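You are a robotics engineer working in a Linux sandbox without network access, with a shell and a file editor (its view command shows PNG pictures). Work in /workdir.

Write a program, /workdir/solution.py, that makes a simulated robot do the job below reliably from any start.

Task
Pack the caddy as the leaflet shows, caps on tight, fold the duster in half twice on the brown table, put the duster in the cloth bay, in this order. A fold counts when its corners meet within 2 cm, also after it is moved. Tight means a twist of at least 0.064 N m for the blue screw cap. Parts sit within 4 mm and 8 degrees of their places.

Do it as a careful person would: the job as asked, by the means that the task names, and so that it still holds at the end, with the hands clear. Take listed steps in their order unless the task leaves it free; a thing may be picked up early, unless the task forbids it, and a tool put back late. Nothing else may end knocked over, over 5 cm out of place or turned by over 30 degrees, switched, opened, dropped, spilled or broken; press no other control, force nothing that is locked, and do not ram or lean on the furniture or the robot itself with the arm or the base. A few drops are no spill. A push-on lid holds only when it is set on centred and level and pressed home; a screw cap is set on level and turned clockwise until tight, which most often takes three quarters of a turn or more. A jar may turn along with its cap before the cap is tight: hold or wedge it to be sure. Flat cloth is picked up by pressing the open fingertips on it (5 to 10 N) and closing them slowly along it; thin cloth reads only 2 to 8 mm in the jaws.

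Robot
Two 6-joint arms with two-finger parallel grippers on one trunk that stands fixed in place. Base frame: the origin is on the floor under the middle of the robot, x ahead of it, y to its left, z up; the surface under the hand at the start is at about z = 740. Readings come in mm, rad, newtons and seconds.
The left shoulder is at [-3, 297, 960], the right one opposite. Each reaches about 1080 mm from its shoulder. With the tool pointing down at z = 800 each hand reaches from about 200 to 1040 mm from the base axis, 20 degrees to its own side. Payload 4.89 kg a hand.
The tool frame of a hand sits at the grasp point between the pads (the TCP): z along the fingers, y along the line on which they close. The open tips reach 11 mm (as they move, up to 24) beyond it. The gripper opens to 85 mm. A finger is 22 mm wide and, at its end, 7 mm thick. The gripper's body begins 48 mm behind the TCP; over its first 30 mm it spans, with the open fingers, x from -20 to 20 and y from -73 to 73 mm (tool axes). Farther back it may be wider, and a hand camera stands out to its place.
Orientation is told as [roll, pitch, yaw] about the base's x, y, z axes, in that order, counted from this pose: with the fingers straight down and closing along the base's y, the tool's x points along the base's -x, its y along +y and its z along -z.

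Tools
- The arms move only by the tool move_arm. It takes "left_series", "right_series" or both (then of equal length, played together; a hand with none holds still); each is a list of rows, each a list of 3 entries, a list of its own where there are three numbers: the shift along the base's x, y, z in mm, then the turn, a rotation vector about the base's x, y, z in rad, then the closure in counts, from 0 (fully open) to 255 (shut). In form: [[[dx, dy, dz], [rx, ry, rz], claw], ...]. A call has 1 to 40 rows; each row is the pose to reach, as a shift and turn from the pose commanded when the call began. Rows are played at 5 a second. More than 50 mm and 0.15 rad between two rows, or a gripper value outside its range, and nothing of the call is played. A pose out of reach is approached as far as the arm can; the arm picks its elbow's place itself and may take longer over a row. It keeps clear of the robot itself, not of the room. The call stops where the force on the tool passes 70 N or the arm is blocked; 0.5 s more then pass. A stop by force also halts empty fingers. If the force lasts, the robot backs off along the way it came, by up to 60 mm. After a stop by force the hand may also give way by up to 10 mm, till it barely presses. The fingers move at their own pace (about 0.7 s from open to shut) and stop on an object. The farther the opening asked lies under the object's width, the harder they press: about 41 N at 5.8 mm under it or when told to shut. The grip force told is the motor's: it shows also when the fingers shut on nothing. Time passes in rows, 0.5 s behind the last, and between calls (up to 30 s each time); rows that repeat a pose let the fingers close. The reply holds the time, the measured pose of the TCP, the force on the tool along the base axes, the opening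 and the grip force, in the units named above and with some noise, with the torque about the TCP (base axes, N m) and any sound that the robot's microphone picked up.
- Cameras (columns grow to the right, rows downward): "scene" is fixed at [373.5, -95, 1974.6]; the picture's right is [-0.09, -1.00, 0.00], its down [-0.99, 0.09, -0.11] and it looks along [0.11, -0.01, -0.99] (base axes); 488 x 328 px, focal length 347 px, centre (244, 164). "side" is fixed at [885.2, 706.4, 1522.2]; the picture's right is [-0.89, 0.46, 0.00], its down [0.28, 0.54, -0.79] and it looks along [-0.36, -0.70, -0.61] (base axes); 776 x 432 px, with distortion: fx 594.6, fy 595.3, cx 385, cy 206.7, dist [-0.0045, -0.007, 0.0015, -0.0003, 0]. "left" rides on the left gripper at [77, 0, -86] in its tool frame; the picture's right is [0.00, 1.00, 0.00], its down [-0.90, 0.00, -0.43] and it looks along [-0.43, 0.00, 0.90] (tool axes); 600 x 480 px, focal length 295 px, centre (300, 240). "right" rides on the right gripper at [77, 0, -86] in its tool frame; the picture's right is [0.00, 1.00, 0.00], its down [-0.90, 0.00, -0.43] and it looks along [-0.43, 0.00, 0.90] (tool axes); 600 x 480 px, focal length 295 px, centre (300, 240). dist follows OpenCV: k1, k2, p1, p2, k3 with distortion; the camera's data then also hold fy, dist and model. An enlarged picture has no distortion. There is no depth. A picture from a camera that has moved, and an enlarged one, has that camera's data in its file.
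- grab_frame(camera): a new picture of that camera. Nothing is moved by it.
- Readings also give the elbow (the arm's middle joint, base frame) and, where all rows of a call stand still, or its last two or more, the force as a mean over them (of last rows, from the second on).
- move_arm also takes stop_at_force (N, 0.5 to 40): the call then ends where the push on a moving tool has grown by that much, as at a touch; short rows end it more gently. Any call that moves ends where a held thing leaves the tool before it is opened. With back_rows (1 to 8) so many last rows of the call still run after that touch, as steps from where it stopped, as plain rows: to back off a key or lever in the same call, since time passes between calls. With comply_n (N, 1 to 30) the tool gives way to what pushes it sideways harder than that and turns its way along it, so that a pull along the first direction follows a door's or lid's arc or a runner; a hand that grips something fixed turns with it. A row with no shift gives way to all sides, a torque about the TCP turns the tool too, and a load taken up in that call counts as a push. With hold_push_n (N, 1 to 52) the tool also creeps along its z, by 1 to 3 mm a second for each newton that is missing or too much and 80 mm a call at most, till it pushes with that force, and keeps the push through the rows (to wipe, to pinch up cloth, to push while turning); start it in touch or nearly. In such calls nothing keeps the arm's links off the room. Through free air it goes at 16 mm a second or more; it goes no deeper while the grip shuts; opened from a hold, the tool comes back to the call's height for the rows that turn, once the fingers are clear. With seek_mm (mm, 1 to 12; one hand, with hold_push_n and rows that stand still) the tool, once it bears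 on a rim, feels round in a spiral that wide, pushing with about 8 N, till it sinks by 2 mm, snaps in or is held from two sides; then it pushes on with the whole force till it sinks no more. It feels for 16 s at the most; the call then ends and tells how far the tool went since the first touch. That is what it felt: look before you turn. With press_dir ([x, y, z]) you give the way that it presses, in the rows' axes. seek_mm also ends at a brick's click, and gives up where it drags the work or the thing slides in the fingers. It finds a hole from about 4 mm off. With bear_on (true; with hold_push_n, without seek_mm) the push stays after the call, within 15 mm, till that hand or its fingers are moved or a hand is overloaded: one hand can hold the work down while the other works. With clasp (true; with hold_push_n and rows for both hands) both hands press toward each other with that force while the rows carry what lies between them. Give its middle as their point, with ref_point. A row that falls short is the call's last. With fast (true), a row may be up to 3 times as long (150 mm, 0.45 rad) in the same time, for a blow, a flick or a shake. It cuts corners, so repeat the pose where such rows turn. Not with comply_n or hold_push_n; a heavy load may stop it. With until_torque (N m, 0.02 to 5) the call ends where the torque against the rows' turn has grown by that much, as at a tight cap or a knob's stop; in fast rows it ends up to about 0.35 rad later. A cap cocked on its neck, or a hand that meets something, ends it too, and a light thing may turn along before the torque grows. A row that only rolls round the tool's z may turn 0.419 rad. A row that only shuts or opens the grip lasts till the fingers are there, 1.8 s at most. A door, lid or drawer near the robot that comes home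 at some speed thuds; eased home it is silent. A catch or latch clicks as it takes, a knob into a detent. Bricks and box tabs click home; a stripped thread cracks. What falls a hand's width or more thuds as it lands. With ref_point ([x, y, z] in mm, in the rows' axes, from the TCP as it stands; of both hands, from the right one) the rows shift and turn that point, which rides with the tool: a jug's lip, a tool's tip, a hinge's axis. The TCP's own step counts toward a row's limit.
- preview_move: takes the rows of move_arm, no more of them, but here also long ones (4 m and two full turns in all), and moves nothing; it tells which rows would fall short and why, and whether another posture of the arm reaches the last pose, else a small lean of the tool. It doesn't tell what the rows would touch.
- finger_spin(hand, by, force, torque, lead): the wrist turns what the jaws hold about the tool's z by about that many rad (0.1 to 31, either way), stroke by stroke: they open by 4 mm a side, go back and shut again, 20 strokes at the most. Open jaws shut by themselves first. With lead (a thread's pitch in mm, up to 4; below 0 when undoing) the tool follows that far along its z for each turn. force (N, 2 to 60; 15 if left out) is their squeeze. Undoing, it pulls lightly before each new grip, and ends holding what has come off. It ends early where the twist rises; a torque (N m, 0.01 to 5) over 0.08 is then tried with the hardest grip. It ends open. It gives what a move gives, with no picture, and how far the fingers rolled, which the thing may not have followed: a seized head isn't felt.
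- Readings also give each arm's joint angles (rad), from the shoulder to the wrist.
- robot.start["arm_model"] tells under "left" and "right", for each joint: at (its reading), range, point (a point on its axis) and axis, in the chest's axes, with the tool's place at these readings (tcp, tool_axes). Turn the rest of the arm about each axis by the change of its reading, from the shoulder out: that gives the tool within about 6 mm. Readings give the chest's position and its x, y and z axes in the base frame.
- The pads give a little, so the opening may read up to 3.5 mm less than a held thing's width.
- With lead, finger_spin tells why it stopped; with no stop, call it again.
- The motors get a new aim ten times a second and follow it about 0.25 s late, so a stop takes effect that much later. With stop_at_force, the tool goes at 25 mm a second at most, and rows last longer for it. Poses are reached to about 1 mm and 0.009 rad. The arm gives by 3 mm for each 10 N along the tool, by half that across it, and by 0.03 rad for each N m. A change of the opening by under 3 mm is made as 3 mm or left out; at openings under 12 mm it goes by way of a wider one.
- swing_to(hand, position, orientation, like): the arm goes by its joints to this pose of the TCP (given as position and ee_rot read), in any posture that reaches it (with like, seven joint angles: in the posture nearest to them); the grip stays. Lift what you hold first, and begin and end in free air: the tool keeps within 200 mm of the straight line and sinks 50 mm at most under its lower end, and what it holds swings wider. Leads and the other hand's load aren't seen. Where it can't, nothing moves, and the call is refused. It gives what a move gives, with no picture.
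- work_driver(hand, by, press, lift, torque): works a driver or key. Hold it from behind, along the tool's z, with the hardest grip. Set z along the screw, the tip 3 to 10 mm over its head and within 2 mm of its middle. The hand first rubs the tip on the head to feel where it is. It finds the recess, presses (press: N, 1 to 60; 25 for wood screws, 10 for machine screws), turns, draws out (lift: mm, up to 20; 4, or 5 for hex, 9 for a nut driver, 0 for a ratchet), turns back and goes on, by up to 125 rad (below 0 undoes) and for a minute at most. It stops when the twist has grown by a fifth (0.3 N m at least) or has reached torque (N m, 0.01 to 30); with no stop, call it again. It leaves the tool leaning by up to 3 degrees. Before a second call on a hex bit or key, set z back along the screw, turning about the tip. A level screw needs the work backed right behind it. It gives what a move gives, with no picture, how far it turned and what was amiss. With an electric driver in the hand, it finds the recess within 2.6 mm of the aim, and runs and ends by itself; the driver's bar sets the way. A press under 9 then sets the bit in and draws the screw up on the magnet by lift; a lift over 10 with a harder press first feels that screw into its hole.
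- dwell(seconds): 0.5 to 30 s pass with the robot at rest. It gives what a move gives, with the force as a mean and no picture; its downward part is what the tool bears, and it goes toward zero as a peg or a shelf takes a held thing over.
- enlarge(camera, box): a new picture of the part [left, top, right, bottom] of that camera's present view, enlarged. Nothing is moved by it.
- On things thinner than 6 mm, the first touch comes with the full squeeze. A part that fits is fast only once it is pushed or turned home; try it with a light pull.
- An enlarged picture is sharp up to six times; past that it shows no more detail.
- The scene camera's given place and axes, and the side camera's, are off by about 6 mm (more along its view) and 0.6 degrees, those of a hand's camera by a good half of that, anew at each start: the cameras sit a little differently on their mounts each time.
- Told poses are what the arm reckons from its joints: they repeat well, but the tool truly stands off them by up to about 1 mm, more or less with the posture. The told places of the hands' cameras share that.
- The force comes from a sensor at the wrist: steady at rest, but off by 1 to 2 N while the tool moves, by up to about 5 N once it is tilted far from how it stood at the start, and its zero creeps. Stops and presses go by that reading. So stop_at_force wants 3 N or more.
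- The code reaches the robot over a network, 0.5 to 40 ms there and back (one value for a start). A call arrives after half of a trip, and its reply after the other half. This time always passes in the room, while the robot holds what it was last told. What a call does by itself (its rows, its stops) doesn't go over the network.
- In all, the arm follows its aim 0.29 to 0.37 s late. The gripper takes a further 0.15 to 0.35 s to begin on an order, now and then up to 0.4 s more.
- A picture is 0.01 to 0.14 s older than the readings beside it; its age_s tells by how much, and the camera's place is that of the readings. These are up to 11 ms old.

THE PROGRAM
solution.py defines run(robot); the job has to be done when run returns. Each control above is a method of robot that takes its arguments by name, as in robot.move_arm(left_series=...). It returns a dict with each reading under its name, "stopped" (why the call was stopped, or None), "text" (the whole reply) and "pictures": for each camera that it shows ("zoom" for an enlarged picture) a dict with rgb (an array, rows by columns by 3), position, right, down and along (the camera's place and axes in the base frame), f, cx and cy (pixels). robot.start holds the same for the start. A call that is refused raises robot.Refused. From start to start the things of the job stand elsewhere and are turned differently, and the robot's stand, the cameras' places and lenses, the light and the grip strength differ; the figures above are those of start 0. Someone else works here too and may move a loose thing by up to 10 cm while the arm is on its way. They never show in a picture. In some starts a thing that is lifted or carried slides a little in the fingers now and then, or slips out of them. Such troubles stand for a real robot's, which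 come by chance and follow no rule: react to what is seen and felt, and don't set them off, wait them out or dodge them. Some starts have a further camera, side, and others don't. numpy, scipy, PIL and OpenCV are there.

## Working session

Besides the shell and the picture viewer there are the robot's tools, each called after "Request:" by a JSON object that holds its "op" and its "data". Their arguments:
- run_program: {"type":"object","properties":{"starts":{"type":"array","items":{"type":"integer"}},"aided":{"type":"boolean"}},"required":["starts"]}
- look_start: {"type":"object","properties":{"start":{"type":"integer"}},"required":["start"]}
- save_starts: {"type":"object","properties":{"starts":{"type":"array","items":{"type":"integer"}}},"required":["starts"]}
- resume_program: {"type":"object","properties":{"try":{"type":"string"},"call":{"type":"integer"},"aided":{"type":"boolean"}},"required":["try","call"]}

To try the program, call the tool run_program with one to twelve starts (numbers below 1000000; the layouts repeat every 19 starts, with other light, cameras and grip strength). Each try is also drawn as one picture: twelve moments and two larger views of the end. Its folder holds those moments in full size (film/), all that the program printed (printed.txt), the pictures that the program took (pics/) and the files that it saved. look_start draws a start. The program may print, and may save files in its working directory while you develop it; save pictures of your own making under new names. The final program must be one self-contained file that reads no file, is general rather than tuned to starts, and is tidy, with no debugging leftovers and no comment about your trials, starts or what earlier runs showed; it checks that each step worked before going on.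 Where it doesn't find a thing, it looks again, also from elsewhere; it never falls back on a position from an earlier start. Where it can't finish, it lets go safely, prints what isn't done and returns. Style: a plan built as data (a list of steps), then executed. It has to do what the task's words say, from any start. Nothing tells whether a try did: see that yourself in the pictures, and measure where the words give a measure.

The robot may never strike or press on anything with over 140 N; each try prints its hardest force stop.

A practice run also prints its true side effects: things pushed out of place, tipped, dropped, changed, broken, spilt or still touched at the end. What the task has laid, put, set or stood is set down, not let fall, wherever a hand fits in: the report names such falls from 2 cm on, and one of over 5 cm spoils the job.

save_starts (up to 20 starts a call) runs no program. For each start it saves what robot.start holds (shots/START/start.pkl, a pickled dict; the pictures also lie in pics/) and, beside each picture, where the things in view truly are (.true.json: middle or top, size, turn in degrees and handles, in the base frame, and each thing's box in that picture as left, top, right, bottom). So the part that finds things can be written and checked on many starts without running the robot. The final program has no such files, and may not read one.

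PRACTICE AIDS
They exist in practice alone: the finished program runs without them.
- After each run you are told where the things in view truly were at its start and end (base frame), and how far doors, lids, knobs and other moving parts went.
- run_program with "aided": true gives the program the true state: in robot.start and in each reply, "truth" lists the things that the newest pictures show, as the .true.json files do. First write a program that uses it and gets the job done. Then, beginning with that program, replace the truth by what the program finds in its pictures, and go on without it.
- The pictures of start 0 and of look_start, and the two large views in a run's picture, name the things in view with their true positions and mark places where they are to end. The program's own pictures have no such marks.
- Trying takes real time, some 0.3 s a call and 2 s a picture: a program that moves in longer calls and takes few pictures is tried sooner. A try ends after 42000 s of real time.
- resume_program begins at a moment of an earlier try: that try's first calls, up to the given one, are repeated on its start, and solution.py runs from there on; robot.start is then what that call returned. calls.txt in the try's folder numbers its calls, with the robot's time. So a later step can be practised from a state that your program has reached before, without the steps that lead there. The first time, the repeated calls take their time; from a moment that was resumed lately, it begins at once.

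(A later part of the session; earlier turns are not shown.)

```bash
cd /workdir && cat src/10_base.py src/40_motion.py
```

```text
"""Pack the cleaning caddy as its leaflet shows, fold the duster twice and lay it in the cloth bay.

Lengths are in mm, forces in N, angles in rad unless a name says otherwise. The job is the list PLAN
at the end of this file; run() works through it, and every step checks its own result.
"""
import itertools
import math
from dataclasses import dataclass, field

import cv2
import numpy as np
from scipy.optimize import least_squares
from scipy.spatial.transform import Rotation

EX, EY, EZ = np.eye(3)
DOWN = np.diag([-1.0, 1.0, -1.0])  # tool axes with the fingers down, closing along y
TABLE_Z = 740.0                    # nominal height of the table; the survey measures it


class Failed(Exception):
    """A step did not work out."""


# ------------------------------------------------------------------------------------ geometry

def unit(v):
    v = np.asarray(v, float)
    return v / np.maximum(np.linalg.norm(v, axis=-1, keepdims=True), 1e-12)


def second(pair):
    return pair[1]


def norm(v):
    return float(np.linalg.norm(v))


def turn(rotvec):
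    return Rotation.from_rotvec(rotvec).as_matrix()


def rotvec(matrix):
    return Rotation.from_matrix(matrix).as_rotvec()


def swing(a, b):
    """The shortest rotation that takes direction a to direction b."""
    axis = np.cross(a, b)
    return turn(unit(axis) * math.atan2(norm(axis), np.dot(a, b)))


def degrees_between(a, b):
    return math.degrees(math.atan2(norm(np.cross(a, b)), np.dot(a, b)))


def tool_axes(yaw_deg, lean_deg=0.0, tilt_deg=0.0):
    """Tool pointing down, tilted toward y, leaned toward -x, then turned about the vertical."""
    return Rotation.from_euler("xyz", (tilt_deg, lean_deg, yaw_deg), degrees=True).as_matrix() @ DOWN


def frame_along(axis):
    """Axes with z along the given direction and a level y."""
    y = unit(np.cross(EZ, axis)) if abs(axis[2]) < 0.5 else swing(EZ, axis)[:, 1]
    return np.c_[np.cross(y, axis), y, axis]


def heading(angle_deg):
    return np.array([math.cos(math.radians(angle_deg)), math.sin(math.radians(angle_deg)), 0.0])


@dataclass
class Pose:
    p: np.ndarray
    R: np.ndarray = field(default_factory=lambda: np.eye(3))

    def __matmul__(self, other):
        return Pose(self.p + self.R @ other.p, self.R @ other.R)

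    @property
    def axis(self):
        return self.R[:, 2]

    @property
    def upward(self):
        """1 if the z axis points up, -1 if it points down, 0 if it lies about level."""
        return int(self.axis[2] / 0.7)

    def inverse(self):
        return Pose(-self.R.T @ self.p, self.R.T)

    def out(self, points):
        return np.asarray(points, float) @ self.R.T + self.p

    def into(self, points):
        return (np.asarray(points, float) - self.p) @ self.R

    def shifted(self, by):
        return Pose(self.p + by, self.R)

    def raised(self, by):
        return self.shifted(EZ * by)

    def turned(self, matrix, pivot):
        return Pose(pivot + matrix @ (self.p - pivot), matrix @ self.R)


def box_distance(points, low, high):
    """Signed distance of points from an axis-parallel box."""
    q = np.maximum(np.subtract(low, points), np.subtract(points, high))
    return np.linalg.norm(np.maximum(q, 0), axis=-1) + np.minimum(q.max(axis=-1), 0)


def circle(centre, radius, count):
    """Points and tangents of a level circle."""
    a = np.linspace(0, 2 * math.pi, count, endpoint=False)
    c, s, zero = np.cos(a), np.sin(a), np.zeros(count)
    return np.c_[c, s, zero] * radius + centre, np.c_[-s, c, zero]


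def line(a, b, count):
    """Points and tangents of a straight edge, short of its ends."""
    a, b = np.array(a, float), np.array(b, float)
    return a + (np.arange(count)[:, None] + 0.5) / count * (b - a), np.tile(unit(b - a), (count, 1))


def stack(curves):
    return np.vstack([c[0] for c in curves]), np.vstack([c[1] for c in curves])


# -------------------------------------------------------------------------------------- motion

UPPER_ARM, FOREARM, WRIST_SIDE, WRIST_LINK, TOOL_LENGTH = 425.0, 392.0, 134.0, 100.0, 242.0
ARM_RADIUS, ROLL_LIMIT = 50.0, 2.95
COLUMN_ROOM, BEAM_ROOM = 156.0, 135.0  # the wrist keeps this far from its arm's base and from the beam that bears it
BEAM = ((-60.0, -600.0, 600.0), (120.0, 600.0, 797.0))
FINEST_SCALE = 4.0  # pixels to the mm in an enlarged picture
CAMERA_ON_HAND = Pose(np.array([77.0, 0.0, -86.0]), np.array([[0, -0.903, -0.43], [1, 0, 0], [0, -0.43, 0.903]]))


def finger_points(opening):
    """Points on the corners and outer faces of the two fingers, in the tool frame."""
    h, t = opening / 2, finger_reach(opening)
    half = [(x, h + thickness, t - back) for x in (-11, 0, 11)
            for back, thickness in ((0, 0), (0, 7), (6, 12), (15, 13.5), (25, 13.5), (36, 13.5))]
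    return np.array(half + [(x, -y, z) for x, y, z in half], float)


def gripper_balls(opening):
    """Balls (x, y, z, radius) that cover the hand behind its fingers, in the tool frame."""
    h, t = opening / 2, finger_reach(opening)
    knuckle, driver = np.array([h + 17, t - 48]), np.array([52 + 0.13 * opening, -78])
    links = [(*(knuckle + s * (driver - knuckle)), 9.5) for s in (0, 0.33, 0.66, 1)]
    links += [(h + 7, t - 46, 9.0), (h / 2 + 10, t / 2 - 58, 9.0)]
    balls = [(x, side * y, z, r) for y, z, r in links for x in (-10, 10) for side in (-1, 1)]
    balls += [(x, y, -60, 12) for x in (-9, 9) for y in (-14, 0, 14)] + [(0, y, -90, 30) for y in (-12, 12)]
    balls += [(0, 0, z, 40) for z in range(-125, -280, -30)]
    balls += [(80, 0, -99, 18), (55, 0, -110, 9), (-42, 0, -92, 18), (-42, 0, -106, 18)]
    return np.array(balls, float)


def smooth(t):
    return t * t * (3 - 2 * t)


class Hand:
    """One arm with its gripper and camera."""

    def __init__(self, robot, name):
        self.robot, self.name = robot, name
        self.inward = 1.0 if name == "right" else -1.0
        self.base = np.add(robot.start["arm_model"][name]["point"][0], robot.start["chest position"])
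        self.mount = np.zeros(6)
        self.read(robot.start)
        self.claw = self.counts(self.opening)

    def read(self, reply):
        def get(key):
            return reply[f"{self.name}_{key}"]
        self.pose = Pose(np.array(get("position"), float), Rotation.from_euler("xyz", get("ee_rot")).as_matrix() @ DOWN)
        self.force, self.torque = np.array(get("force"), float), np.array(get("wrist_torque"), float)
        self.opening, self.grip_force, self.reply = float(get("opening")), float(get("grip_force")), reply
        return reply

    @staticmethod
    def counts(opening):
        return int(np.clip(round(np.interp(opening, (0, 4.3, 25.2, 85.2), (255, 240, 180, 0))), 0, 255))

    def posture(self, p, R):
        """For tool poses: balls that cover the arm, the wrist's roll, and whether the pose is in easy reach."""
        z = R[..., :, 2]
        wrist = p - TOOL_LENGTH * z
        d = wrist - self.base
        across = np.maximum(np.hypot(d[..., 0], d[..., 1]), WRIST_SIDE + 1)
        pan = np.arctan2(d[..., 1], d[..., 0]) - self.inward * np.arcsin(WRIST_SIDE / across)
        ahead = np.stack([np.cos(pan), np.sin(pan), 0 * pan], axis=-1)
        left = np.cross(EZ, ahead)
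        link = unit(np.cross(z, left))
        corner = wrist - WRIST_LINK * link
        forearm_end = corner - (WRIST_SIDE - 7) * self.inward * left
        r, h = ((forearm_end - self.base) * ahead).sum(axis=-1), forearm_end[..., 2] - self.base[2]
        span = np.maximum(np.hypot(r, h), 1.0)
        bend = np.arccos(np.clip((UPPER_ARM ** 2 + span ** 2 - FOREARM ** 2) / (2 * UPPER_ARM * span), -1, 1))
        rise = (np.arctan2(h, r) + bend)[..., None]
        elbow = self.base + UPPER_ARM * (np.cos(rise) * ahead + np.sin(rise) * EZ)
        outer = forearm_end - 22 * self.inward * left
        centres = [a + s * (b - a) for a, b in ((wrist, corner), (corner, outer), (forearm_end, elbow))
                   for s in (0.25, 0.5, 0.75, 1.0)]
        x = R[..., :, 0]
        roll = np.arctan2((np.cross(x, link) * z).sum(axis=-1), -(x * link).sum(axis=-1))
        easy = (span < UPPER_ARM + FOREARM - 12) & (span > 138) & (r > 90) & (np.abs((z * left).sum(axis=-1)) < 0.9)
        close = np.stack(centres[:8] + [p - back * z for back in (120, 180, TOOL_LENGTH)], axis=-2)
        easy &= box_distance(close, self.base - 160 * EZ, self.base + 10 * EZ).min(axis=-1) > COLUMN_ROOM
        easy &= box_distance(close, *BEAM).min(axis=-1) > BEAM_ROOM
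        return np.stack(centres, axis=-2), roll, easy & (np.abs(roll) < ROLL_LIMIT)

    def balls(self, poses, opening):
        """Centres (for each pose) and radii of balls that cover the gripper and the arm."""
        gripper = gripper_balls(opening)
        arm = self.posture(np.array([x.p for x in poses]), np.array([x.R for x in poses]))[0]
        centres = np.concatenate([[x.out(gripper[:, :3]) for x in poses], arm], axis=1)
        return centres, np.r_[gripper[:, 3], np.full(arm.shape[1], ARM_RADIUS)]

    def gap_to(self, other, poses, opening):
        """Free room at each pose between this hand and the other one, where that is now."""
        (centres, radii), (others, sizes) = self.balls(poses, opening), other.balls([other.pose], other.opening)
        return (np.linalg.norm(centres[:, :, None] - others[0], axis=-1) - radii[:, None] - sizes).min(axis=(1, 2))

    def path(self, start, goal, step=35.0, turn_step=0.11):
        """Poses from start to goal: a straight line, turning the way round that the wrist allows."""
        q = Rotation.from_matrix(goal.R @ start.R.T).as_quat()
        spin = (2 * math.atan2(q[2], q[3]) + math.pi) % (2 * math.pi) - math.pi
        lean = rotvec(turn(-spin * EZ) @ goal.R @ start.R.T)
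        for total in (spin, spin - math.copysign(2 * math.pi, spin)):
            count = max(norm(goal.p - start.p) / step, math.hypot(total, norm(lean)) / turn_step)
            count = max(1, math.ceil(1.5 * count))
            poses = [Pose(start.p + s * (goal.p - start.p), turn(s * total * EZ) @ turn(s * lean) @ start.R)
                     for s in smooth(np.arange(1, count + 1) / count)]
            roll = self.posture(np.array([start.p] + [x.p for x in poses]), np.array([start.R] + [x.R for x in poses]))[1]
            if np.abs(np.diff(roll)).max() < math.pi:
                break
        return poses

    def rows(self, poses):
        return [[(x.p - self.pose.p).tolist(), rotvec(x.R @ self.pose.R.T).tolist(), self.claw] for x in poses]

    def play(self, rows, **options):
        return self.read(self.robot.move_arm(**{self.name + "_series": rows}, **options))

    def follow(self, poses, **options):
        """Pass through the poses, in as few calls as possible. Gives the reason of a stop, or None."""
        while poses:
            count = 0
            while count < min(len(poses), 40) and norm(rotvec(poses[count].R @ self.pose.R.T)) < 2.9:
                count += 1
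            first = self.path(self.pose, poses[0], 45.0, 0.14)[:-1] if self.far_from(poses[0]) else []
            batch = (first + poses[:count])[:40]
            poses = poses[max(len(batch) - len(first), 0):]
            stopped = self.play(self.rows(batch), **options)["stopped"]
            if stopped:
                return stopped
        return None

    def far_from(self, pose):
        return norm(pose.p - self.pose.p) > 48 or norm(rotvec(pose.R @ self.pose.R.T)) > 0.145

    def go(self, *goals, opening=None, rest=0, step=35.0, **options):
        """Move through the goals and stay there for some rows. Gives the reason of a stop, or None."""
        if opening is not None:
            self.claw = self.counts(opening)
        poses = []
        for start, goal in zip((self.pose,) + goals, goals):
            poses += self.path(start, goal, step)
        stopped = self.follow(poses + [goals[-1]] * rest, **options)
        if not stopped and (norm(goals[-1].p - self.pose.p) > 12 or self.far_from(goals[-1])):
            return "the pose was out of reach"
        return stopped

    def creep(self, shift, step, force):
        """Move straight by shift at an even pace until a touch. Tells whether there was one."""
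        count = max(1, math.ceil(norm(shift) / step))
        return bool(self.follow([self.pose.shifted(shift * i / count) for i in range(1, count + 1)], stop_at_force=force))

    def stay(self, rows, **options):
        return self.play([[[0, 0, 0], [0, 0, 0], self.claw]] * rows, **options)

    def push(self, force, rows=5, **options):
        """Press straight down with a force. Gives the reply."""
        return self.stay(rows, hold_push_n=force, press_dir=[0, 0, -1], **options)

    def ease(self):
        """Take off a push, so that the tool stays where it is when the jaws open."""
        if self.force[2] > 3:
            self.push(1, 4)

    def set_opening(self, opening, rows=4):
        self.claw = self.counts(opening)
        self.stay(rows)

    def view_from(self, pose):
        """The camera as it would be with the open hand at a pose."""
        return Camera(self.robot.start["pictures"][self.name], pose @ CAMERA_ON_HAND, self.mount, pose, 85.0)

    def look(self):
        picture = self.robot.grab_frame(camera=self.name)["pictures"][self.name]
        return View(picture, self.mount, self.pose, self.opening)

    def look_at(self, points, margin):
        """An enlarged picture of these points with a margin (mm) round them."""
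        local = (self.pose @ CAMERA_ON_HAND).into(points)
        lens = self.robot.start["pictures"][self.name]
        height, width = lens["rgb"].shape[:2]
        depth = np.maximum(local[:, 2:], 20.0)
        pixels = (lens["cx"], lens["cy"]) + lens["f"] * local[:, :2] / depth
        low, high = (pixels - lens["f"] * margin / depth).min(axis=0), (pixels + lens["f"] * margin / depth).max(axis=0)
        least = max(1 / 6, lens["f"] / depth.mean() / FINEST_SCALE)
        half = np.array([width, height]) / 2 * min(max(((high - low) / (width, height)).max(), least), 1)
        middle = np.clip((low + high) / 2, half, (width, height) - half)
        box = [int(round(v)) for v in (*(middle - half), *(middle + half))]
        return View(self.robot.enlarge(camera=self.name, box=box)["pictures"]["zoom"], self.mount, self.pose, self.opening)
```

```bash
cd /workdir && cat src/60_packing.py
```

```text
# ------------------------------------------------------------------------------------- packing

class Lost(Failed):
    """The part is no longer in the jaws."""


#        of the tool from a part's axis, in degrees
LEANS = sorted({side * lean for side in (1, -1) for lean in (0, 10, 20, 29, 37, 45, 60, 75, 90, 105, 120, 135, 160, 180)}, key=abs)
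CAP_LEANS = [lean for lean in LEANS if abs(lean) < 40]  # so that a cap is last taken standing, when its top shows
MOST_LEAN = 50.0      # of the tool from the vertical
BITES = (18.0, 9.0)   # from the fingertips to where the pads bear
PAD_HALF_WIDTH = 11.0
CARRY_HEIGHT = 45.0   # of a part's foot over the table: just clear of the brushes on their rest
HOLLOW = 0.2          # a cap whose inside is this much darker than its rim shows its open end
RELEASE_GAP = 7.0     # the jaws open this much wider than the part to let go
TIGHT = 0.064         # N m at which the screw cap counts as tight
CAP_TOE = 7.0         # the fingertips grip the screw cap this far above its rim's place when it is home
STROKE_STEP = 0.12
MOST_TURNS = 5
TRIES = 4


def spins(pose):
    """A round part's pose, turned about its own axis in all the ways that keep its y level."""
    return [Pose(pose.p, pose.R @ turn(EZ * math.radians(a))) for a in range(0, 360, 10 if pose.upward else 180)]


def snap_heard(reply):
    return any(line.startswith("heard") and "snap" in line for line in reply["text"].splitlines())


def lean_of(tool):
    return degrees_between(tool.axis, -EZ)


class Packer(Station):
    """Takes the parts with the right hand and puts them where they belong."""

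    def __init__(self, robot):
        super().__init__(robot)
        self.held = None          # name of the part in the jaws
        self.hold = None          # its pose in the tool frame
        self.held_opening = None  # what the opening read when it was gripped
        self.origin = None        # where it was taken from

    # ---- choosing a grip

    def grip(self, part, lean, at, bite, poses):
        """The tool's pose in the part's frame, and how long a line the pads touch.

        The pads bear on the part at height `at`, at most `bite` from their tips: less, where the
        fingers would touch the floor with the part at one of the poses.
        """
        sine, cosine = abs(math.sin(math.radians(lean))), math.cos(math.radians(lean))
        for pose in poses:
            if pose.upward:
                height = at if pose.upward > 0 else part.shape.height - at
                bite = min(bite, (height - part.toe - PAD_HALF_WIDTH * sine) / max(abs(cosine), 0.01))
            else:
                local = self.caddy.into(pose.out(EZ * at))
                depth = min(13.0, local[2] - CADDY.floor(local) - 1.8)
                bite = min(bite, (depth - PAD_HALF_WIDTH * abs(cosine)) / max(sine, 0.01))
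        along = np.arange(-30.0, 30.0)
        touch = ((np.abs(along * sine) < PAD_HALF_WIDTH) & (bite + along * cosine > 0)
                 & (part.shape.radius_at(at + along) > part.width / 2 - 1))
        R = tool_axes(0, lean)
        return Pose(EZ * at - R[:, 2] * (finger_reach(part.width) - bite), R), float(touch.sum())

    def room_above(self, tools, opening, but):
        """The least clearance on the way straight down to each tool pose."""
        rises = (0, 20, 45, 80)
        room = self.clearance(self.right, [tool.raised(r) for tool in tools for r in rises], opening, but)
        return np.where([lean_of(tool) < MOST_LEAN for tool in tools], room.reshape(-1, len(rises)).min(axis=1), -99.0)

    def placement(self, name, hold, goal, near=None):
        """The best tool pose that brings a part, held so, to its goal, and the clearance there."""
        tools = [pose @ hold.inverse() for pose in spins(goal)]
        room = self.room_above(tools, self.parts[name].width + RELEASE_GAP, [name])
        roll = self.right.posture(np.array([t.p for t in tools]), np.array([t.R for t in tools]))[1]
        away = [norm(rotvec(t.R @ near.R.T)) if near else 0.0 for t in tools]
        i = np.argmax(np.minimum(room, ROOMY) + 0.02 * np.minimum(room, 40) - 0.6 * np.array(away) - 0.4 * np.abs(roll))
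        return tools[i], room[i]

    def choose_grip(self, name, start, goal, leans=LEANS, least_room=0.0):
        """How to take a part from start so that it can be put at goal: (score, its pose, grip, opening), or None."""
        part, options = self.parts[name], []
        upward, balls = start.upward or goal.upward, gripper_balls(part.width)
        at = part.grip_at if start.upward == goal.upward else max(part.grip_at, 17.0)  # leaning pads bear with a corner
        at = {1: at, -1: part.shape.height - at, 0: min(part.shape.height / 2, REST_MIDDLE)}[upward]
        for lean, bite in itertools.product(leans, BITES):
            grip, touch = self.grip(part, lean, at, bite, (start, goal))
            poses, ends = ([pose for pose in spins(end) if lean_of(pose @ grip) < MOST_LEAN] for end in (start, goal))
            if not (poses and ends) or touch < 7 or (part.shape.distance(grip.out(balls[:, :3])) - balls[:, 3]).min() < 2.5:
                continue
            target, room_there = self.placement(name, grip.inverse(), goal)
            away = np.array([norm(rotvec((pose @ grip).R @ target.R.T)) for pose in poses])
            for gap in (20, 13, 8) if room_there > least_room else ():
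                opening = min(85.0, part.width + gap)
                room = np.minimum(self.room_above([pose @ grip for pose in poses], opening, [name]), room_there)
                score = (np.minimum(room, ROOMY) + 0.02 * np.minimum(room, 40) + 0.2 * gap + 0.15 * min(touch, 25)
                         - 0.04 * (lean_of(target) + lean_of(poses[0] @ grip)) - 0.4 * away + (lean <= 0))
                options += [(score[i], poses[i], grip, opening) for i in np.flatnonzero(room > least_room)]
        return max(options, key=lambda option: option[0], default=None)

    def stopovers(self, name, upward):
        """Free places in the empty cloth bay for a part: standing (1), lying (0) or upside down (-1)."""
        part, bay = self.parts[name], self.caddy @ Pose(CADDY.BAY)
        if upward:
            poses = [bay @ Pose(np.array([x, y, 0.0])) for y in (55, 0) for x in (-45, 15)]
            poses = poses if upward > 0 else [part.reversed(pose) for pose in poses]
        else:
            back, up = part.shape.height / 2 + 12, EZ * part.width / 2
            poses = [bay @ Pose(up - back * heading(a), frame_along(heading(a))) for a in (-135, 180, 135, 90, -90, -45)]
        return [pose for pose in poses if all(shape.distance(at.into(pose.out(part.shape.rings))).min() > 25
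                                              for shape, at in self.things([name]))]

    # ---- taking and carrying

    def notice_moves(self, trusted):
        """Look whether the loose parts are still in their places; find those that are not. Tells whether any moved.

        Those that turn up where they were join the set of trusted ones, which are not doubted again.
        """
        view = self.right.look()
        caddy_moved = not self.caddy_in_place(view, self.things())
        missed = {name: self.parts[name].pose for name in self.gone(view) if name not in trusted}
        if caddy_moved:
            self.find_caddy_again()
        for name in missed:
            self.parts[name].pose = None
        for name, pose in missed.items():
            self.find_again(name)
            if norm(self.parts[name].pose.p - pose.p) < 4:
                trusted.add(name)
        return caddy_moved or bool(missed)

    def look_closely(self, name):
        """Measure a resting part from near by. Gives its pose and a score.

        A cap that has tumbled looks much alike in all its postures from afar, so they are compared here.
        """
        part, shape = self.parts[name], self.parts[name].shape
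        view = self.right.look_at(part.pose.out(shape.rings), 14)
        found = self.refine(name, [view], part.pose, 12)
        if not part.hollow:
            return found
        if found[1] < 0.7 or not found[0].upward:
            spot = self.on_floor(found[0].out(EZ * shape.height / 2))
            starts = [Pose(spot + offset, R) for standing in (True, False) for R, offset in self.postures(part, standing)]
            fits = [self.refine(name, [view], pose, 8) for pose in starts + [part.reversed(starts[0])]]
            best = max(fits, key=lambda f: f[1] * overlap(view, shape, f[0]) ** 4)
            found = found if degrees_between(best[0].axis, found[0].axis) < 8 else best
        pose, score = found
        upright = part.reversed(pose) if pose.upward < 0 else pose
        if pose.upward and (hollowness(view, shape, upright) > HOLLOW) != (pose.upward < 0):
            pose = part.reversed(pose)
        return pose, score

    def take(self, name, goal, leans=LEANS):
        """Grip a part so that it can be put at goal. Tells whether there was such a grip."""
        hand, part, trusted = self.right, self.parts[name], set()
        for _ in range(TRIES + 1):
            if part.pose is None:
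                self.find_again(name)
            choice = self.choose_grip(name, part.pose, goal, leans)
            if choice is None:
                return False
            _, part.pose, grip, opening = choice
            tool = part.pose @ grip
            rise = part.pose.out(part.shape.rings)[:, 2].max() + 18 - tool.out(finger_points(opening))[:, 2].min()
            self.travel(tool.raised(rise), opening, rest=3)
            if self.notice_moves(trusted):
                continue
            pose, score = self.look_closely(name)
            as_thought = norm(pose.p - part.pose.p) < 6 and degrees_between(pose.axis, part.pose.axis) < 12
            part.pose = pose if score > 0.2 else None
            if part.pose is None or not as_thought:
                continue
            tool = pose @ grip
            hand.go(tool.raised(rise - 8), step=12)
            if hand.creep(tool.p - hand.pose.p, 5.0, 5) or hand.go(tool, rest=1):
                hand.go(tool.raised(rise))
                continue
            hand.set_opening(part.width - part.squeeze, 5)
            if not -part.give < hand.opening - part.width < 2.5:
                hand.set_opening(opening)
                hand.go(tool.raised(rise))
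                continue
            self.held, self.held_opening, self.origin, part.pose = name, hand.opening, pose, None
            self.note_hold(hand.pose.inverse() @ pose, 0.0)
            return True
        part.pose = None
        raise Failed(f"the {name} could not be gripped")

    def note_hold(self, hold, play):
        """Keep how the part sits in the jaws, which draw it to their middle but for some play."""
        axis = unit(hold.axis * (1, 0, 1))
        self.hold = Pose(np.clip(hold.p, (-np.inf, -play, -np.inf), (np.inf, play, np.inf)), np.c_[np.cross(EY, axis), EY, axis])

    def look_at_held(self, *more):
        points = (self.right.pose @ self.hold).out(self.parts[self.held].shape.rings)
        return self.right.look_at(np.vstack([points, *more]), 14)

    def look_again_at_hold(self, view):
        """Follow the held part if a picture shows clearly that it has slid down in the fingers, or tipped."""
        hand, part = self.right, self.parts[self.held]
        pose, across = hand.pose @ self.hold, hand.pose.R[:, 1]
        shape = Squeezed(part.shape, min(1.0, (hand.opening + 0.7) / part.width))
        pads = pose.out(EZ * pose.into(hand.pose.out(EZ * (finger_reach(hand.opening) - 12)))[2])
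        #          what the fit has to gain, its freedoms
        guesses = [(0.0, [slide(EZ, 0, 0.3), tip(across, 0, 0.3)]), (0.04, [slide(EZ, 20, 6), tip(across, 0, 0.5)])]
        if part.stands:  # a slender part looks much the same when it tips toward the camera
            guesses.append((0.25, [slide(EZ, 14, 6), tip(across, 12, 4)]))
        fits = [(fit([view], shape, pose, [slide(across, 0, 0.5), *freedoms], self.screens(pose), pads), gain)
                for gain, freedoms in guesses]
        pose, quality = max(fits, key=lambda f: f[0][1] - f[1])[0]
        if quality > 0.4:
            self.note_hold(hand.pose.inverse() @ pose, 1.0)

    def check_hold(self, stopped=None):
        if self.right.opening < self.held_opening - 3.2 or "left the tool" in (stopped or ""):
            raise Lost(f"the {self.held} slipped out of the jaws")
        if stopped:
            raise Failed(f"the hand was stopped with the {self.held}: {stopped}")

    def carry(self, goal):
        """Bring the held part to a pose."""
        hand, part = self.right, self.parts[self.held]
        tool, room = self.placement(self.held, self.hold, goal, near=hand.pose)
        if room < -3:
            raise Failed(f"there is no room for the hand with the {self.held}")
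        load = self.hold.out(part.shape.rings)
        lifts = [self.table_z + CARRY_HEIGHT - pose.out(load)[:, 2].min() for pose in (hand.pose, tool)]
        corners = self.low_stretch(hand.pose.raised(lifts[0]), tool, load) if lifts[0] > 0 > lifts[1] + 20 else []
        start = corners[-1] if corners else hand.pose
        corners += self.route(hand, start, tool, hand.opening, load, max(0.0, min(lifts)))
        self.check_hold(hand.go(*corners, rest=3))

    def low_stretch(self, start, goal, load):
        """The part of the way to a high goal over which an upright load can stay low, so that it cannot fall far."""
        way = (goal.p - start.p) * (1, 1, 0)
        alongs = np.arange(0, norm(way) + 1, 10)
        poses = [start.shifted(unit(way) * along) for along in alongs]
        room = self.clearance(self.right, poses, self.right.opening, load=load)
        free = int(np.argmin(np.r_[room > np.minimum(12, room[0] - 1 + alongs / 20), False]))
        return [start, poses[free - 4]] if free > 6 and (start @ self.hold).upward else []

    def move_held(self, pose, **options):
        """Take the held part straight to a pose near by, whatever its spin there."""
        now = self.right.pose @ self.hold
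        goal = Pose(pose.p, swing(now.axis, pose.axis) @ now.R)
        self.check_hold(self.right.go(goal @ self.hold.inverse(), **options))

    def above(self, goal):
        """How far the held part's foot is above a goal."""
        return float((self.right.pose @ self.hold).p[2] - goal.p[2])

    def let_go(self, pose):
        """Open the jaws, with the part resting at pose, and rise clear of it."""
        hand, part = self.right, self.parts[self.held]
        part.pose, self.held = pose, None
        hand.ease()
        hand.set_opening(part.width + RELEASE_GAP, 5)
        top = pose.out(part.shape.rings)[:, 2].max()
        hand.go(hand.pose.raised(top + 18 - hand.pose.out(finger_points(hand.opening))[:, 2].min()), rest=2, step=25)

    def set_down(self, goal):
        """Put the held part down on whatever is under it."""
        self.carry(goal.raised(20))
        self.look_again_at_hold(self.look_at_held())
        self.move_held(goal.raised(12), step=10)
        self.right.creep(-18 * EZ, 1.5, 3)
        self.let_go(goal)

    def stop_over(self, name, goal, leans):
        """Put a part down where, and the way up that, it is a step nearer to a goal. Tells whether it could."""
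        part = self.parts[name]
        last = 1 if part.stands else 0
        for upward in range(last, min(part.pose.upward, last) - 1, -1):
            for stopover in self.stopovers(name, upward):
                if (upward < last or self.choose_grip(name, stopover, goal, leans, 2.0)) and self.take(name, stopover):
                    self.set_down(stopover)
                    return True
        return False

    def take_for(self, name, goal, leans=LEANS):
        """Grip a part for a goal, by way of stopovers if the hand cannot get at it as it is."""
        for _ in range(5):
            if self.take(name, goal, leans):
                return
            if not self.stop_over(name, goal, leans):
                break
        raise Failed(f"the hand cannot get at the {name}")

    # ---- the steps

    def seat_pose(self, seat):
        x, y, _, _, floor = CADDY.SEATS[seat]
        return self.caddy @ Pose(np.array([x, y, floor]))

    def make_room(self, seats):
        """Take caps out of corners that the hand could not get into once the containers stand in their seats."""
        caps = [name for name in self.parts if "cap" in name and not self.parts[name].packed]
        loose = {name: self.parts[name].pose for name in seats}
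        for name, seat in seats.items():
            self.parts[name].pose = self.seat_pose(seat)
        shut_in = [name for name in caps if not self.choose_grip(name, self.parts[name].pose, self.stopovers(name, 1)[0], LEANS, 5.0)]
        for name, pose in loose.items():
            self.parts[name].pose = pose
        for name in shut_in:
            stopover = self.stopovers(name, 1)[0]
            if self.take(name, stopover):
                self.set_down(stopover)

    def take_aim(self, target):
        """Measure the held part and the caddy near a target in one picture. Gives the picture."""
        view = self.look_at_held(circle(target, 45, 8)[0])
        self.look_again_at_hold(view)
        others = self.things() + [(self.parts[self.held].shape, self.right.pose @ self.hold)]
        pose, quality = fit([view], CADDY, self.caddy, [slide(EX, 5), slide(EY, 5), tip(EZ, 0, 0.1)], others, target)
        if quality > 0.5:
            self.follow_caddy(pose)
        elif not self.caddy_in_place(self.right.look(), others):
            raise Failed("the caddy has been moved")
        return view

    def lower_onto(self, goal):
        """Bring the held part over a goal and lower it until it touches."""
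        self.move_held(goal.raised(self.above(goal)), step=6, rest=1)
        self.right.creep(-EZ * (self.above(goal) + 6), 2.0, 4)
        self.check_hold()

    def seat(self, name, seat):
        """Stand a part in its pocket or socket."""
        hand, part = self.right, self.parts[name]
        depth = CADDY.SEATS[seat][3] - CADDY.SEATS[seat][4]
        if part.pose is not None and norm(part.pose.p - self.seat_pose(seat).p) < 3 and self.confirm(name):
            return
        self.take_for(name, self.seat_pose(seat))
        for miss in (0, 0, 4, -4):  # pictures tell least about the part's distance from the camera
            self.carry(self.seat_pose(seat).raised(depth + 16))
            self.take_aim(self.seat_pose(seat).p + EZ * depth)
            goal = self.seat_pose(seat)
            self.lower_onto(goal.shifted(np.cross(hand.pose.R[:, 1], EZ) * miss))
            if self.above(goal) > depth - 6:
                hand.push(10, seek_mm=5)
            elif self.above(goal) > 2:
                hand.push(12)
            self.check_hold()
            if self.above(goal) < 11:  # short of the floor by a little only if it has slid in the fingers
                self.let_go(goal)
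                if not self.confirm(name):
                    raise Failed(f"the {name} does not sit right")
                return
            hand.ease()
            hand.go(hand.pose.raised(max(5.0, depth + 16 - self.above(goal))), step=12)
        raise Failed(f"the {name} does not go into its place")

    def confirm(self, name):
        """Check that a part sits where it was put: from where the hand is, and if need be from the side."""
        part = self.parts[name]
        freedoms = [slide(EX, 2, 1), slide(EY, 2, 1), slide(EZ, 8, 2)]
        for where in (None, (260, 0, -20), (260, 70, 25)):
            if where:
                self.travel(self.viewpoint(part.pose.out(EZ * part.shape.height / 2), *where))
            view = self.right.look_at(part.pose.out(part.shape.rings), 14)
            others = self.screens(part.pose, name)
            pose, quality = fit([view], part.shape, part.pose, freedoms, others)
            colour = colour_match([view], part.shape, pose.p[None], pose.R, others)[0][0]
            if quality > 0.35 and colour > 0.25 and norm(pose.p - part.pose.p) < 3.5:
                part.packed = True
                return True
        part.pose, part.packed = None, False
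        return False

    def bring_cap(self, name, onto, height, leans):
        """Set a cap on its container, centred and level. Gives the pose that it has when it is home."""
        hand, body = self.right, self.parts[onto]
        self.take_for(name, body.pose.raised(height), leans)
        self.carry(body.pose.raised(body.shape.height + 14))
        view = self.take_aim(body.pose.out(EZ * height))
        others = self.screens(body.pose, onto) + [(self.parts[name].shape, hand.pose @ self.hold)]
        pose, quality = fit([view], body.shape, body.pose, [slide(EX, 2, 0.3), slide(EY, 2, 0.3)], others)
        goal = (pose if quality > 0.5 else body.pose).raised(height)
        self.lower_onto(goal)
        if self.above(goal) > 9.3:
            raise Failed(f"the {name} does not go over the neck")
        return goal

    def feel_top(self, point):
        """Set the shut fingertips lightly on a cap. Gives how far above a point they touch."""
        hand = self.right
        tips = hand.pose.out(finger_points(0))
        lowest = tips[tips[:, 2] < tips[:, 2].min() + 1.5].mean(axis=0)
        over = hand.pose.shifted(point - lowest)
        hand.go(over.raised(25), opening=0, rest=3, step=15)
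        hand.go(over.raised(12), step=12)
        hand.creep(-17 * EZ, 1.2, 3.5)
        return hand.pose.p[2] - over.p[2]

    def press_on(self, point):
        """Press on a cap with the shut fingertips. Tells whether its top is down at a point then."""
        hand = self.right
        proud = self.feel_top(point)
        level = hand.pose.p[2] - proud
        snapped = any(snap_heard(hand.push(force)) for force in (25, 38, 50))
        hand.ease()
        return snapped or -2.5 < hand.pose.p[2] - level < 1.8

    def lift_off(self):
        self.right.go(self.right.pose.raised(30), opening=60, rest=3)

    def push_cap(self, name, onto, height):
        """Set a cap on and press it home."""
        hand = self.right
        goal = self.bring_cap(name, onto, height, CAP_LEANS)
        snapped = snap_heard(hand.reply) or any(snap_heard(hand.push(force)) for force in (10, 21))
        self.let_go(goal)
        if not snapped:
            snapped = self.press_on(goal.out(EZ * self.parts[name].shape.height))
            self.lift_off()
        if not snapped or not self.confirm(name):
            self.parts[name].pose = None
            raise Failed(f"the {name} is not home")

    def stroke(self, axis, way):
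        """Poses that turn the hand about an upright axis (way -1: clockwise) as far as the wrist and the room allow."""
        hand = self.right
        poses = [hand.pose.turned(turn(EZ * way * STROKE_STEP * i), axis) for i in range(1, 45)]
        free = self.clearance(hand, poses, self.parts[self.held].width + 9, [self.held, "dropper bottle"]) > 1
        return poses[:max(int(np.argmin(np.r_[free, False])) - 3, 0)]

    def regrip_cap(self, goal):
        """Let go of the screw cap, turn back, and grip it again, well above the bottle's shoulder.

        Gives what the twist reads while there is none.
        """
        hand, cap = self.right, self.parts[self.held]
        hand.ease()
        hand.set_opening(cap.width + 9)
        hand.go(Pose(goal.p + EZ * (CAP_TOE + finger_reach(cap.width)), hand.pose.R), step=6)
        hand.follow(self.stroke(goal.p, 1))
        slack = np.mean([hand.stay(1)["right_wrist_torque"][2] for _ in range(4)])
        hand.set_opening(0, 5)
        self.check_hold()
        return slack

    def screwing_push(self):
        """A push that keeps the bottle from turning along, yet lets the fingers keep their hold on the cap."""
        return float(np.clip(0.45 * self.right.grip_force, 8, 16))

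    def screw_cap(self, name, onto, height):
        """Screw a cap on, pressing down so that the bottle stays put, until the twist is well over TIGHT."""
        hand, cap = self.right, self.parts[name]
        if cap.packed:  # it sits on the bottle already
            goal = cap.pose
            self.travel(self.placement(name, self.hold, goal)[0].raised(cap.shape.height + 20), cap.width + 9)
            self.held = name
            self.regrip_cap(goal)
        else:
            goal = self.bring_cap(name, onto, height, (0,))
        turned, tight = 0.0, False
        try:
            while not tight and turned < MOST_TURNS * 2 * math.pi:
                stroke = self.stroke(goal.p, -1)
                hand.push(self.screwing_push(), 3)
                stopped = hand.follow(stroke, hold_push_n=self.screwing_push(), until_torque=1.2 * TIGHT)
                turned += 2.0 if stopped else max(STROKE_STEP * len(stroke), 2.0)
                slack = self.regrip_cap(goal)
                tight = (stopped or turned > MOST_TURNS * math.pi) and self.tighten(goal, slack)
        finally:
            self.let_go(goal)
            cap.packed = True
        proud = self.feel_top(goal.out(EZ * cap.shape.height))
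        self.lift_off()
        if not tight or proud > 2 or not self.confirm(name):
            raise Failed(f"the {name} is not home and tight")

    def tighten(self, goal, slack):
        """Turn on in small steps. Tells whether the twist has stayed high enough over the last few."""
        hand, force, twists = self.right, self.screwing_push(), [0.0] * 3
        hand.push(force, 4)
        while len(twists) < 11 and np.mean(twists[-3:]) < 1.6 * TIGHT:
            hand.follow([hand.pose.turned(turn(-EZ * 0.02 * i), goal.p) for i in range(1, 6)], hold_push_n=force)
            if hand.pose.p[2] - finger_reach(hand.opening) < goal.p[2]:  # the fingers may bear on the bottle
                break
            twists.append(hand.torque[2] - slack)
        return np.mean(twists[-3:]) > 1.2 * TIGHT

    def recover(self):
        """After a step has gone wrong: put down what is still held, and get the hand out of the way."""
        hand = self.right
        hand.ease()
        if self.held:
            part, name = self.parts[self.held], self.held
            try:
                self.check_hold()
                hand.go(hand.pose.raised(25), step=12)
                self.set_down(self.origin)
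            except Failed:
                self.held, self.parts[name].pose = None, None
                hand.set_opening(part.width + RELEASE_GAP)
        hand.go(hand.pose.raised(max(0.0, self.table_z + 190 - hand.pose.p[2])), step=20)
        if not self.caddy_in_place(self.look_from(*CADDY_VIEWS[0]), self.things()):
            self.find_caddy_again()
```

```bash
cd /workdir && ls runs/054_start22; tail -40 runs/054_start22/printed.txt; cat tools/lg.sh; W=170 tools/lg.sh 054_start22 | tail -50
```

```text
calls.txt
film
film.png
fit_003_16.jpg
fit_009_16.jpg
log.txt
pics
printed.txt
solution.py
start.pkl
state.pkl
views.pkl
CRASH KeyError(None)
#!/bin/bash
# lg.sh run [from] [to]
sed 's/ ax \[0\. 0\. 1\.\]//g; s/, .press_dir.: \[0, 0, -1\]//; s/stopped in row [0-9]* (right hand): //; s/  */ /g' /workdir/runs/$1/log.txt | awk -v a=${2:-0} -v b=${3:-9999} '{n=substr($1,2)+0; if(n>=a&&n<=b)print}' | cut -c1-${W:-210}
[3 221s] refine green cap score 0.87 err [0.81 0.39 0.04] t0
[3 221s] hollowness 0.00
[5 224s] move_arm {'stop_at_force': 5} -> [ 538.4 -393. 767.6] F [-0.1 2.8 0.3] Tz 0.24 w 54.00
[7 228s] held green cap w 34.00 tool P([ 537.6 -394.4 768. ] ax [-0.67 -0.24 -0.71]) hold P([-12.53 0. 27.03] ax [ 0.71 -0. -0.71]) err [0.91 0.13 0.04] t0
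[9 234s] held green cap w 34.00 tool P([ 751.6 -332.9 793.8] ax [ 0.7 -0. -0.71]) hold P([-11.82 0.23 27.75] ax [ 0.71 -0. -0.7 ]) err [0.5 0.28 0.36] t90
[9 234s] hold green cap P([ 779.5 -332.75 782.33] ax [-1. 0. 0.]) err [0.5 0.28 0.36] t90
[11 238s] move_arm {'stop_at_force': 3} -> TOUCH lies on the row's line, as far along as the tool got [ 751.3 -333.1 774.5] F [-0.2 -0.8 2.1] Tz 0.12 w 34.00
[13 242s] SET lying
[13 242s] CRASH Traceback (most recent call last):
 File "solution.py", line 2271, in run
 so=st.stopovers(n,0)[1]; rev=p.reversed(so); st.take(n,rev); st.set_down(rev); log('SET lying reversed')
 ~~~~~~~~~~~^^^^^
 File "solution.py", line 1376, in set_down
 self.carry(goal.raised(20))
 ~~~~~~~~~~^^^^^^^^^^^^^^^^^
 File "solution.py", line 1335, in carry
 hand, part = self.right, self.parts[self.held]
 ~~~~~~~~~~^^^^^^^^^^^
KeyError: None

[13 242s] END real 30s
```

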